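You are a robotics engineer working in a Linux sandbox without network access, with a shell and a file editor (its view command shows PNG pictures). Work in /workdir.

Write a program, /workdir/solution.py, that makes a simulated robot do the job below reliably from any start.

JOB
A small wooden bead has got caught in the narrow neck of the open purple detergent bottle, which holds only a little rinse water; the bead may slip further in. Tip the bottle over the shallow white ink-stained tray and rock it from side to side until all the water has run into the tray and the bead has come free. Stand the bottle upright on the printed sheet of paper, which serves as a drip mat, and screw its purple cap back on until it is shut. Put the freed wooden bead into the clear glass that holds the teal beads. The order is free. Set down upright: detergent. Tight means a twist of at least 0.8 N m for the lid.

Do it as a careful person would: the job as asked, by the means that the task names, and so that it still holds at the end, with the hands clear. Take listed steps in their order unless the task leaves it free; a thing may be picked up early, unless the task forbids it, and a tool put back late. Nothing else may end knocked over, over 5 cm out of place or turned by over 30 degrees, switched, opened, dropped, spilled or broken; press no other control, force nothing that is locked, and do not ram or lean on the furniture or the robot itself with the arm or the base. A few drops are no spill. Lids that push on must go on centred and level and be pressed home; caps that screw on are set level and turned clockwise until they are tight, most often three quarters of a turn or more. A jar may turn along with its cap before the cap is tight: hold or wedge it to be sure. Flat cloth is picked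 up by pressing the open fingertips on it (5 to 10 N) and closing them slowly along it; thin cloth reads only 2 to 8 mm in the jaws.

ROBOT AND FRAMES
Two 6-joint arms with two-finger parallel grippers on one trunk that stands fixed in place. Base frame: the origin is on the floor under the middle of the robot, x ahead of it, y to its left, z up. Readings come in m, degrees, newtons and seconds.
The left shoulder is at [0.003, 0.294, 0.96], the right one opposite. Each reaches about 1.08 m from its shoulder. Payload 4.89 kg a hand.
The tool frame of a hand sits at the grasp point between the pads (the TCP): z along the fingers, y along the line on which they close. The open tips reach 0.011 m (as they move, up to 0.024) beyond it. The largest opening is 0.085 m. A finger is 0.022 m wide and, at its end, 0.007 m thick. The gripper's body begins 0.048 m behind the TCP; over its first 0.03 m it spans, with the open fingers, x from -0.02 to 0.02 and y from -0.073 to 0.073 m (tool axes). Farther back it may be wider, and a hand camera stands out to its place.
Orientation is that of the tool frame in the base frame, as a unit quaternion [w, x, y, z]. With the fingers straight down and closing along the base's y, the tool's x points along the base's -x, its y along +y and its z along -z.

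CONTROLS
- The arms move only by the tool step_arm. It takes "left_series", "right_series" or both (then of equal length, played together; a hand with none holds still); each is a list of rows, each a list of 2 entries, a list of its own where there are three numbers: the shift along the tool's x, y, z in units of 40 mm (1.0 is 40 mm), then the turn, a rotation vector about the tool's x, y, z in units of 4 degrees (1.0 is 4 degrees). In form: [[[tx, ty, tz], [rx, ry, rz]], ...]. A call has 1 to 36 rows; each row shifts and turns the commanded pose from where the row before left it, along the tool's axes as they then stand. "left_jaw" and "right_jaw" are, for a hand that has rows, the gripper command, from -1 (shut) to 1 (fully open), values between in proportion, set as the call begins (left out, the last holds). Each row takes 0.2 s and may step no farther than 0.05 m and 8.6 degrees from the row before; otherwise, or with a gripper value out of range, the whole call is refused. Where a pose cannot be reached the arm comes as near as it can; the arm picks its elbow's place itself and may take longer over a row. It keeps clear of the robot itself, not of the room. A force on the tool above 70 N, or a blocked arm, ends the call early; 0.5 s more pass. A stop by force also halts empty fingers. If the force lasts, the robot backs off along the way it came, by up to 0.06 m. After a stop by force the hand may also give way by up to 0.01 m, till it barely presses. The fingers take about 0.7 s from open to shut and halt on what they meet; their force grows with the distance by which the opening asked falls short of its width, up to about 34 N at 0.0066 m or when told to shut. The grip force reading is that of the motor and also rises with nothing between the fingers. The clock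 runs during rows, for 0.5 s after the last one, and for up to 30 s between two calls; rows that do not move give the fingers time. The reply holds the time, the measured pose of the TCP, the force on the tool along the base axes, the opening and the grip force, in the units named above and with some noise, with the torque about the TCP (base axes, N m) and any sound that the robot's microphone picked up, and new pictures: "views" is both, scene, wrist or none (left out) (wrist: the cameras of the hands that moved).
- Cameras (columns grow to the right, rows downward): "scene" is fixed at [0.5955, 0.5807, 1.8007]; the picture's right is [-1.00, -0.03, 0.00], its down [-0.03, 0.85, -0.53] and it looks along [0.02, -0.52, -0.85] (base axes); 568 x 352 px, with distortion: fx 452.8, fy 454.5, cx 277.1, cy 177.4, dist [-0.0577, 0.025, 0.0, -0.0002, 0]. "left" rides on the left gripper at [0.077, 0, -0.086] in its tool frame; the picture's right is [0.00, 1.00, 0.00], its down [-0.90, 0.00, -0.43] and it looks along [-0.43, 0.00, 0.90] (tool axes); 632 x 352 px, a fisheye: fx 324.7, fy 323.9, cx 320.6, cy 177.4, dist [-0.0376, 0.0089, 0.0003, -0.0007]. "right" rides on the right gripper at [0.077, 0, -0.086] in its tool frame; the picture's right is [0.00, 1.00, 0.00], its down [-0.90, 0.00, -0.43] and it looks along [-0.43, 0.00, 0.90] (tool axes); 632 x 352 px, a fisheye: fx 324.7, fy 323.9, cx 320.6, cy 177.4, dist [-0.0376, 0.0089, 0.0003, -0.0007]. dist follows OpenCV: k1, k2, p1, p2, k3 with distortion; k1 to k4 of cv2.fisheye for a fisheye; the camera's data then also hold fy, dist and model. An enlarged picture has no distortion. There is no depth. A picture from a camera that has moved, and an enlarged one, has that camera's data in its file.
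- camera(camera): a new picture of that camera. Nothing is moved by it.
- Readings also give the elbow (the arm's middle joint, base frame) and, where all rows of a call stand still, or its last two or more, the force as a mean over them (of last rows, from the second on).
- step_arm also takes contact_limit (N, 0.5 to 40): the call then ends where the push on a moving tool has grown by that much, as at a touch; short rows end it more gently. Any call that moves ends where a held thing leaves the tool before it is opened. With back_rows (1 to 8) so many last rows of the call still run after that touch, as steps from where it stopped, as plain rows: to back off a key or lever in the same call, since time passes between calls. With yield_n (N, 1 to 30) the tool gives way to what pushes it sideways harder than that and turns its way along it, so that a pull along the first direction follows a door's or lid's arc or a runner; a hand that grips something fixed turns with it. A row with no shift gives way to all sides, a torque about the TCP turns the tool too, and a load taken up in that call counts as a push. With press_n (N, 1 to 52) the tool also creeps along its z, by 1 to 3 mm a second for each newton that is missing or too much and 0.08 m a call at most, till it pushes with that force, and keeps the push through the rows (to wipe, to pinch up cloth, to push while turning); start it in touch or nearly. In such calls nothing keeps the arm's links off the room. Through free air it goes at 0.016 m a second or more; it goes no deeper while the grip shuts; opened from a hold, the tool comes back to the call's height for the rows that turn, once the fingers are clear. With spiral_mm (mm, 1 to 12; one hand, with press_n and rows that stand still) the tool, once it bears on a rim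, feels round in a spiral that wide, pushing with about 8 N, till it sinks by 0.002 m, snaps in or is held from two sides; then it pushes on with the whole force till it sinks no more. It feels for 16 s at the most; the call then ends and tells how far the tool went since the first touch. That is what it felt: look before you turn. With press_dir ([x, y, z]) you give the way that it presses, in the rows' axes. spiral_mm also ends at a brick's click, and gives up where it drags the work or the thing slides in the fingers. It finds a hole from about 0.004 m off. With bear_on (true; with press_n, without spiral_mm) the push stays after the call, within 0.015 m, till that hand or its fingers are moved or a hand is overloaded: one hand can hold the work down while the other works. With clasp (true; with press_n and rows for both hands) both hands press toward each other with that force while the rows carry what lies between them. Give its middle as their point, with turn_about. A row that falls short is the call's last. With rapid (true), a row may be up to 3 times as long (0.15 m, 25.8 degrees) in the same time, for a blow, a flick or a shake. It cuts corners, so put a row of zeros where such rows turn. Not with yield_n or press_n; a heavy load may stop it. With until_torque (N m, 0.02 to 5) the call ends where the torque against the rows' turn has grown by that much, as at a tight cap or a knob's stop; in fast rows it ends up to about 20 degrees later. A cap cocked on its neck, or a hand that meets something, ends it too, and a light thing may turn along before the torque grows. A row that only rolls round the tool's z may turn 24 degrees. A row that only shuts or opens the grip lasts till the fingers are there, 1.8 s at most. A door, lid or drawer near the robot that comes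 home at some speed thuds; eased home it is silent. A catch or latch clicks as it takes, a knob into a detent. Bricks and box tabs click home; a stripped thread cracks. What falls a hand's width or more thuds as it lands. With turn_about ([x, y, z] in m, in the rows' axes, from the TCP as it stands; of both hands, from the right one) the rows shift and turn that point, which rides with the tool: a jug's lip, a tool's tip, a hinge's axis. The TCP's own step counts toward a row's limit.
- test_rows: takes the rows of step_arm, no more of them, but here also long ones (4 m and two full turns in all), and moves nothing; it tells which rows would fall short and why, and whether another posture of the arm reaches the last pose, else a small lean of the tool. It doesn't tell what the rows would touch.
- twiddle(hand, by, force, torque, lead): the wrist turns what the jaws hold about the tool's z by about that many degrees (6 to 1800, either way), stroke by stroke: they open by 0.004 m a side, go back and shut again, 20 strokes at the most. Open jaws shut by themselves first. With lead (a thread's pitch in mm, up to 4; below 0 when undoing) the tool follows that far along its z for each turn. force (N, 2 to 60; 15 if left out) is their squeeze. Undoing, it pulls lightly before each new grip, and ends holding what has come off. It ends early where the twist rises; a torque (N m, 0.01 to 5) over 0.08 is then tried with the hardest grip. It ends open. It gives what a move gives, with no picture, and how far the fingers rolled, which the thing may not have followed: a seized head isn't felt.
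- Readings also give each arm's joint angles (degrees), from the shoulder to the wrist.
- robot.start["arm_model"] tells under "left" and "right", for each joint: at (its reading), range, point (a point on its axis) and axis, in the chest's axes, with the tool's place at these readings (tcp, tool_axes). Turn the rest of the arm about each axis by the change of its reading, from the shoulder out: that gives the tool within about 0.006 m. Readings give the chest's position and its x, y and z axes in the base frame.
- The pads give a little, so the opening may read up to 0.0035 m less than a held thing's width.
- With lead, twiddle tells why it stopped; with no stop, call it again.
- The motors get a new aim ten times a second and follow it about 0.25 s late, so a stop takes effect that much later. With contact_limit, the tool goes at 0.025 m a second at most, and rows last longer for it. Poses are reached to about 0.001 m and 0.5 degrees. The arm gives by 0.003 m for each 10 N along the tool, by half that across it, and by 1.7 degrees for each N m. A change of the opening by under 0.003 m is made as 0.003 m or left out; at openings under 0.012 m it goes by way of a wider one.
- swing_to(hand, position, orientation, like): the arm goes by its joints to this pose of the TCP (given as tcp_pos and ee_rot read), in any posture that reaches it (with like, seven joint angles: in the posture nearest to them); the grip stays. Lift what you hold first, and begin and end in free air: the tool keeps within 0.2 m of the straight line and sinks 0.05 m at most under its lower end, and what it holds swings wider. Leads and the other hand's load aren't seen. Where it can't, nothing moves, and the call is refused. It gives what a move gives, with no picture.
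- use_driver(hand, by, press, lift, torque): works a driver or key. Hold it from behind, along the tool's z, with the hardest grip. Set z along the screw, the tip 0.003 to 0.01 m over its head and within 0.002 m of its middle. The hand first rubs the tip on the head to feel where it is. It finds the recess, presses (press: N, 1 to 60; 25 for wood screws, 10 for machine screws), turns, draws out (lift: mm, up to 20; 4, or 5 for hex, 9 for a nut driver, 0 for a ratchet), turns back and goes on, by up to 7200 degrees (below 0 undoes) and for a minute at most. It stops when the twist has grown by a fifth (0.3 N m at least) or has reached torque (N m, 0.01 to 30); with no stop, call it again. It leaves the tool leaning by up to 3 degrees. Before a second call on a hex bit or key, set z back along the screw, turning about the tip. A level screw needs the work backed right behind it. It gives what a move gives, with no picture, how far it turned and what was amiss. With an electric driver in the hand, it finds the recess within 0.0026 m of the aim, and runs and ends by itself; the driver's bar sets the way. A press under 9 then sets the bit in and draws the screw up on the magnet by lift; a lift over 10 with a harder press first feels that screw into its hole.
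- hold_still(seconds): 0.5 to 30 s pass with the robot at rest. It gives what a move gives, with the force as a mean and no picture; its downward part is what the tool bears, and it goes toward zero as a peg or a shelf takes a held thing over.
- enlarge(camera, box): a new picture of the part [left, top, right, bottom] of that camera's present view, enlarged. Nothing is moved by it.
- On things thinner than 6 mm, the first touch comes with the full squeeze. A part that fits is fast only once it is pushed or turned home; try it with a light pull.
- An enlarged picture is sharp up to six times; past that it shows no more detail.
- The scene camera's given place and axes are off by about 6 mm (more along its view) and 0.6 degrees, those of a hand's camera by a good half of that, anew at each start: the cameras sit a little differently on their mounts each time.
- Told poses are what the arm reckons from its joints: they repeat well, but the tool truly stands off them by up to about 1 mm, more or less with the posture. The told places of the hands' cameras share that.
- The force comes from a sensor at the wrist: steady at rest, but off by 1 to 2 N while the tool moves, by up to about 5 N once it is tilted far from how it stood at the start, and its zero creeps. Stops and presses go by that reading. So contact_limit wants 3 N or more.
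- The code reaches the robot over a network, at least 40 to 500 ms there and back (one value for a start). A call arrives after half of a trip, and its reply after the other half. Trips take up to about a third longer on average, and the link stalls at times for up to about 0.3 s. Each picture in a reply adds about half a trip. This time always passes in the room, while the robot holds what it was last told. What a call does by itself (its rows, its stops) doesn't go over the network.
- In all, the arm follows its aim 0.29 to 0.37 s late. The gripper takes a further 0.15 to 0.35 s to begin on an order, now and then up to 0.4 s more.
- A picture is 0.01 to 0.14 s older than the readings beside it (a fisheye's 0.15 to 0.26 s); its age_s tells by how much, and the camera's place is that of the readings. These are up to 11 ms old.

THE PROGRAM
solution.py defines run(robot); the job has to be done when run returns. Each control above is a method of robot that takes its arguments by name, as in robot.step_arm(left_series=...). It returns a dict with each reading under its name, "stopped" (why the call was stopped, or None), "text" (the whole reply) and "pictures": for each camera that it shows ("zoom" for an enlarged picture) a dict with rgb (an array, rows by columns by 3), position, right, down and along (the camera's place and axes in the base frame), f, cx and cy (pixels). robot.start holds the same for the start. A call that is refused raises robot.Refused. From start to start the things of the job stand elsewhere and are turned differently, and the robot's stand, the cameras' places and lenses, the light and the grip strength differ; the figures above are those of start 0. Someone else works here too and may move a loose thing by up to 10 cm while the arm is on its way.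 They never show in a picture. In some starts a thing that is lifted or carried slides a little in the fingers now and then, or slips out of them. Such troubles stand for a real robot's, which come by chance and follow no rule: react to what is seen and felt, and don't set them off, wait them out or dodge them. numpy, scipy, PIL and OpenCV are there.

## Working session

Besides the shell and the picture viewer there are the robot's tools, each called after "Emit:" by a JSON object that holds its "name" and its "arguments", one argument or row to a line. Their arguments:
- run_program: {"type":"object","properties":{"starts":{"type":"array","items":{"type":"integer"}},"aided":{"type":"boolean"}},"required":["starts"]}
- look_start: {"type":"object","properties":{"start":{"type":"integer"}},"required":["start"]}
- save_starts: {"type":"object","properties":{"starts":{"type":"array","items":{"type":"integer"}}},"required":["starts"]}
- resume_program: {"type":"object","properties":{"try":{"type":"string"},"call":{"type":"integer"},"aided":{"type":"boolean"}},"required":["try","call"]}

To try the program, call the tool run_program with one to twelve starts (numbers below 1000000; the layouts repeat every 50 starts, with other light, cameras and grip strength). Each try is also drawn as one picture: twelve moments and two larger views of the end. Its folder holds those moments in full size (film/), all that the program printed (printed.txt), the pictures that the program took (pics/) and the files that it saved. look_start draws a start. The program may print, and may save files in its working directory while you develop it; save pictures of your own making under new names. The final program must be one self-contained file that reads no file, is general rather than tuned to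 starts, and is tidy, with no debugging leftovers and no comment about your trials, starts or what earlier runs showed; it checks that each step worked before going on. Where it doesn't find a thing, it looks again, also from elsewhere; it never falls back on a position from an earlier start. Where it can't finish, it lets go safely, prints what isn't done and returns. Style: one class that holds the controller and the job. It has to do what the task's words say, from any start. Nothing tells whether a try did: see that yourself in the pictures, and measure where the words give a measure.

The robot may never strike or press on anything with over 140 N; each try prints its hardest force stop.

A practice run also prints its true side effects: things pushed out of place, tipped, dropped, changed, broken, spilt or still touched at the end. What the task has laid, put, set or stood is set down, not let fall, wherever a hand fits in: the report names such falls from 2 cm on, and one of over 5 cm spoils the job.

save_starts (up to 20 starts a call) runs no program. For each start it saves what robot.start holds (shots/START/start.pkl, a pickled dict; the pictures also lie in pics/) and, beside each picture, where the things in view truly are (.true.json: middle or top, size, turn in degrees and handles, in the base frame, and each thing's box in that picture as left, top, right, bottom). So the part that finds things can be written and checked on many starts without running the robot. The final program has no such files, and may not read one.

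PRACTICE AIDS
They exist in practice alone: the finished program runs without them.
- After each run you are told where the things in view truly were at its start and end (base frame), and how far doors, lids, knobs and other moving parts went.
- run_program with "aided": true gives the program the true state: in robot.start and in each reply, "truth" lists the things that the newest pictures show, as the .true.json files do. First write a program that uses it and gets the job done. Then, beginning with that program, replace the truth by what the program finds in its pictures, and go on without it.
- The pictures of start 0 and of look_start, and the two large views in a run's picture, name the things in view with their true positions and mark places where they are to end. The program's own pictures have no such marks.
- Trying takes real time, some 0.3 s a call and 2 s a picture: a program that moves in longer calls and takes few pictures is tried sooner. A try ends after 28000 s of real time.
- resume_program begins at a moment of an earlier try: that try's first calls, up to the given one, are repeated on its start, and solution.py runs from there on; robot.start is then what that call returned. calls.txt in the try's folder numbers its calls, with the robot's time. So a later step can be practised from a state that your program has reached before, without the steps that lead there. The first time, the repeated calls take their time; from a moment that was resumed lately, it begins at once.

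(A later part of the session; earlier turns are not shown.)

View /tmp/e2.png

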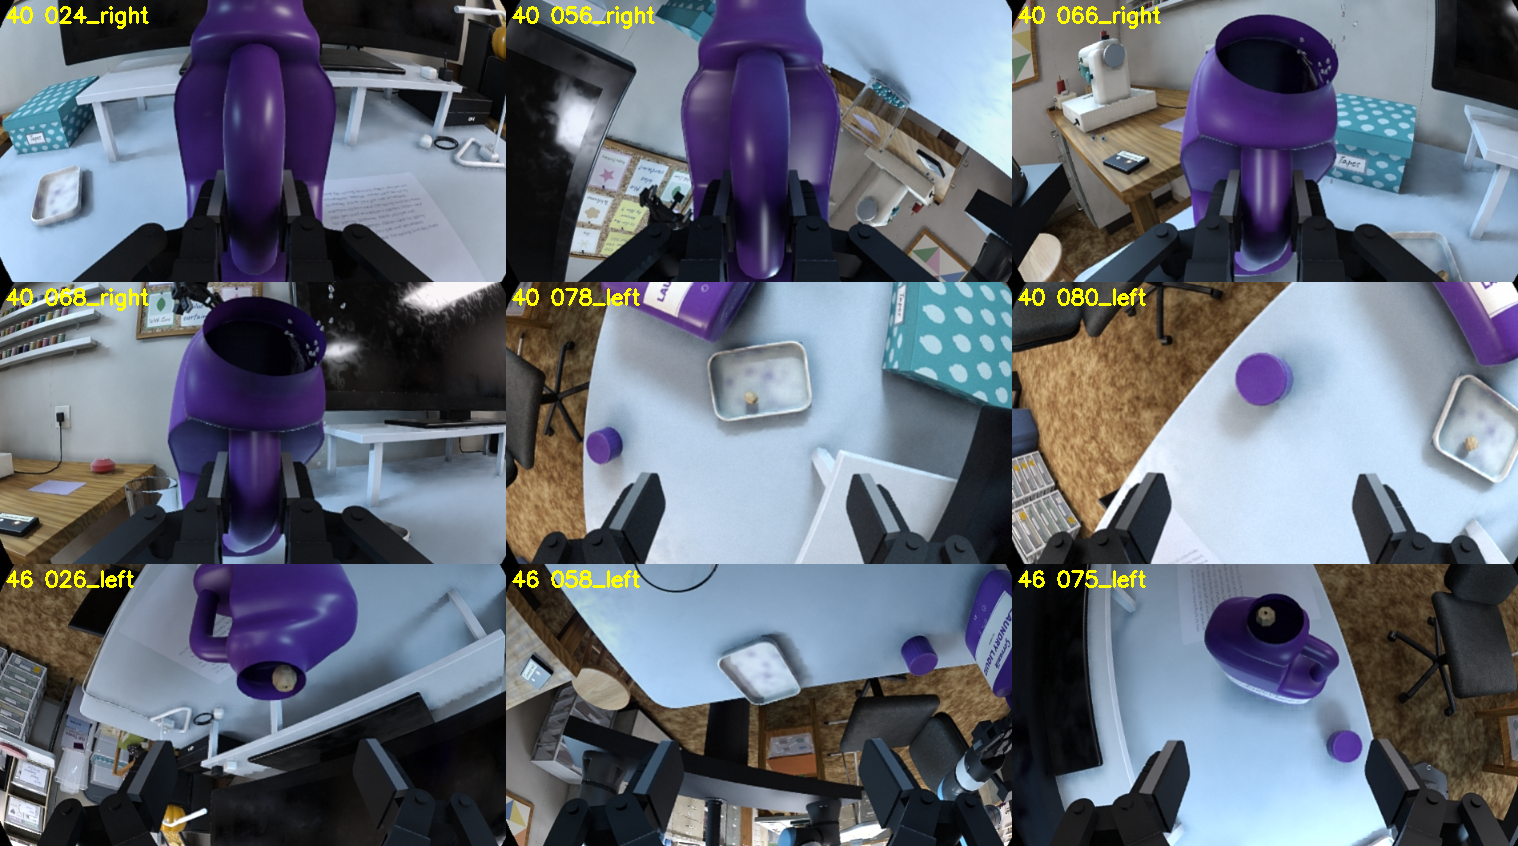

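```bash
cd /workdir; md5sum solution.py runs/085_start4[09]/solution.py; python3 - <<'E'
import cv2,numpy as np,glob
rows=[]
for n in range(40,50):
    fs=sorted(glob.glob(f'runs/085_start{n}/pics/*_right.png'))
    pick=[fs[i] for i in np.linspace(3,len(fs)-2,9).round().astype(int)]
    ims=[cv2.resize(cv2.imread(f)[:,140:500],(150,146)) for f in pick]
    cv2.putText(ims[0],str(n),(3,18),0,.6,(0,255,255),2); rows.append(np.hstack(ims))
cv2.imwrite('/tmp/e3.png',np.vstack(rows))
E
```

```text
6f9dae9d69e73426c597cfeabbb1ecc5  solution.py
6f9dae9d69e73426c597cfeabbb1ecc5  runs/085_start40/solution.py
6f9dae9d69e73426c597cfeabbb1ecc5  runs/085_start49/solution.py
```

View /tmp/e3.png

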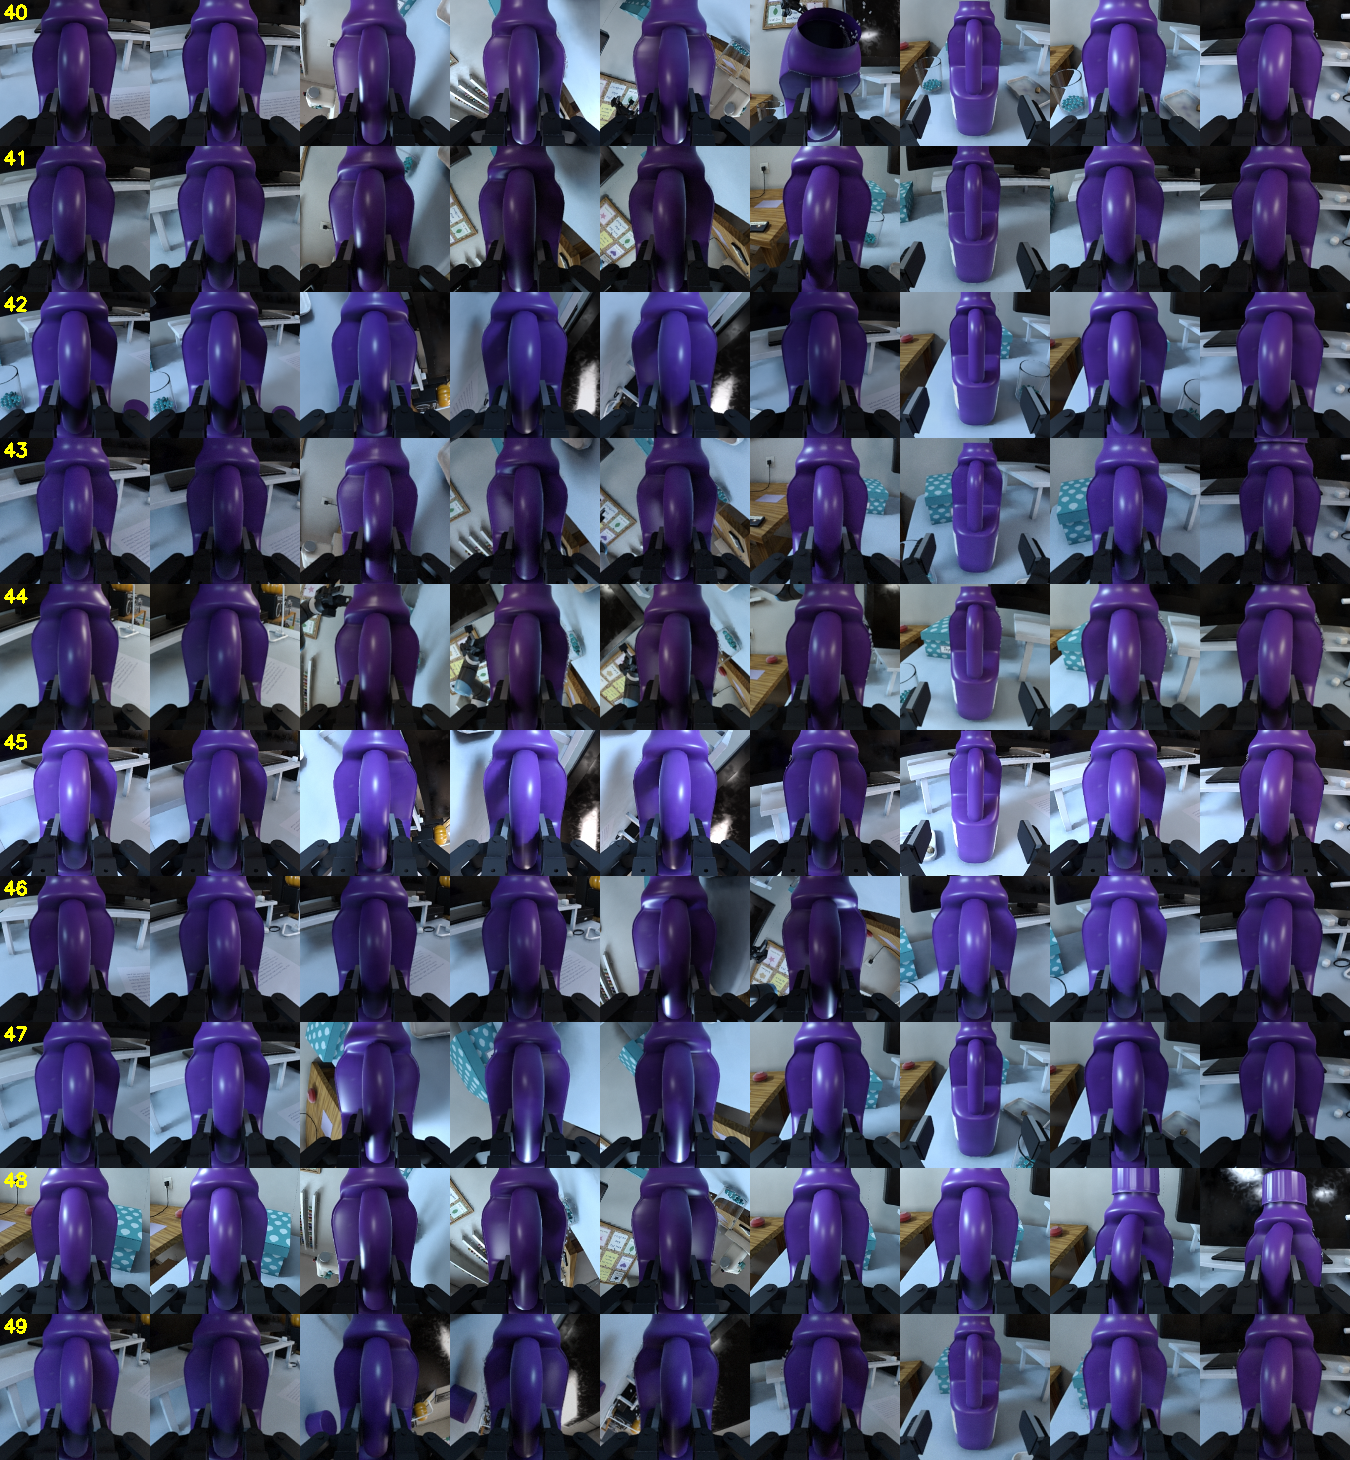

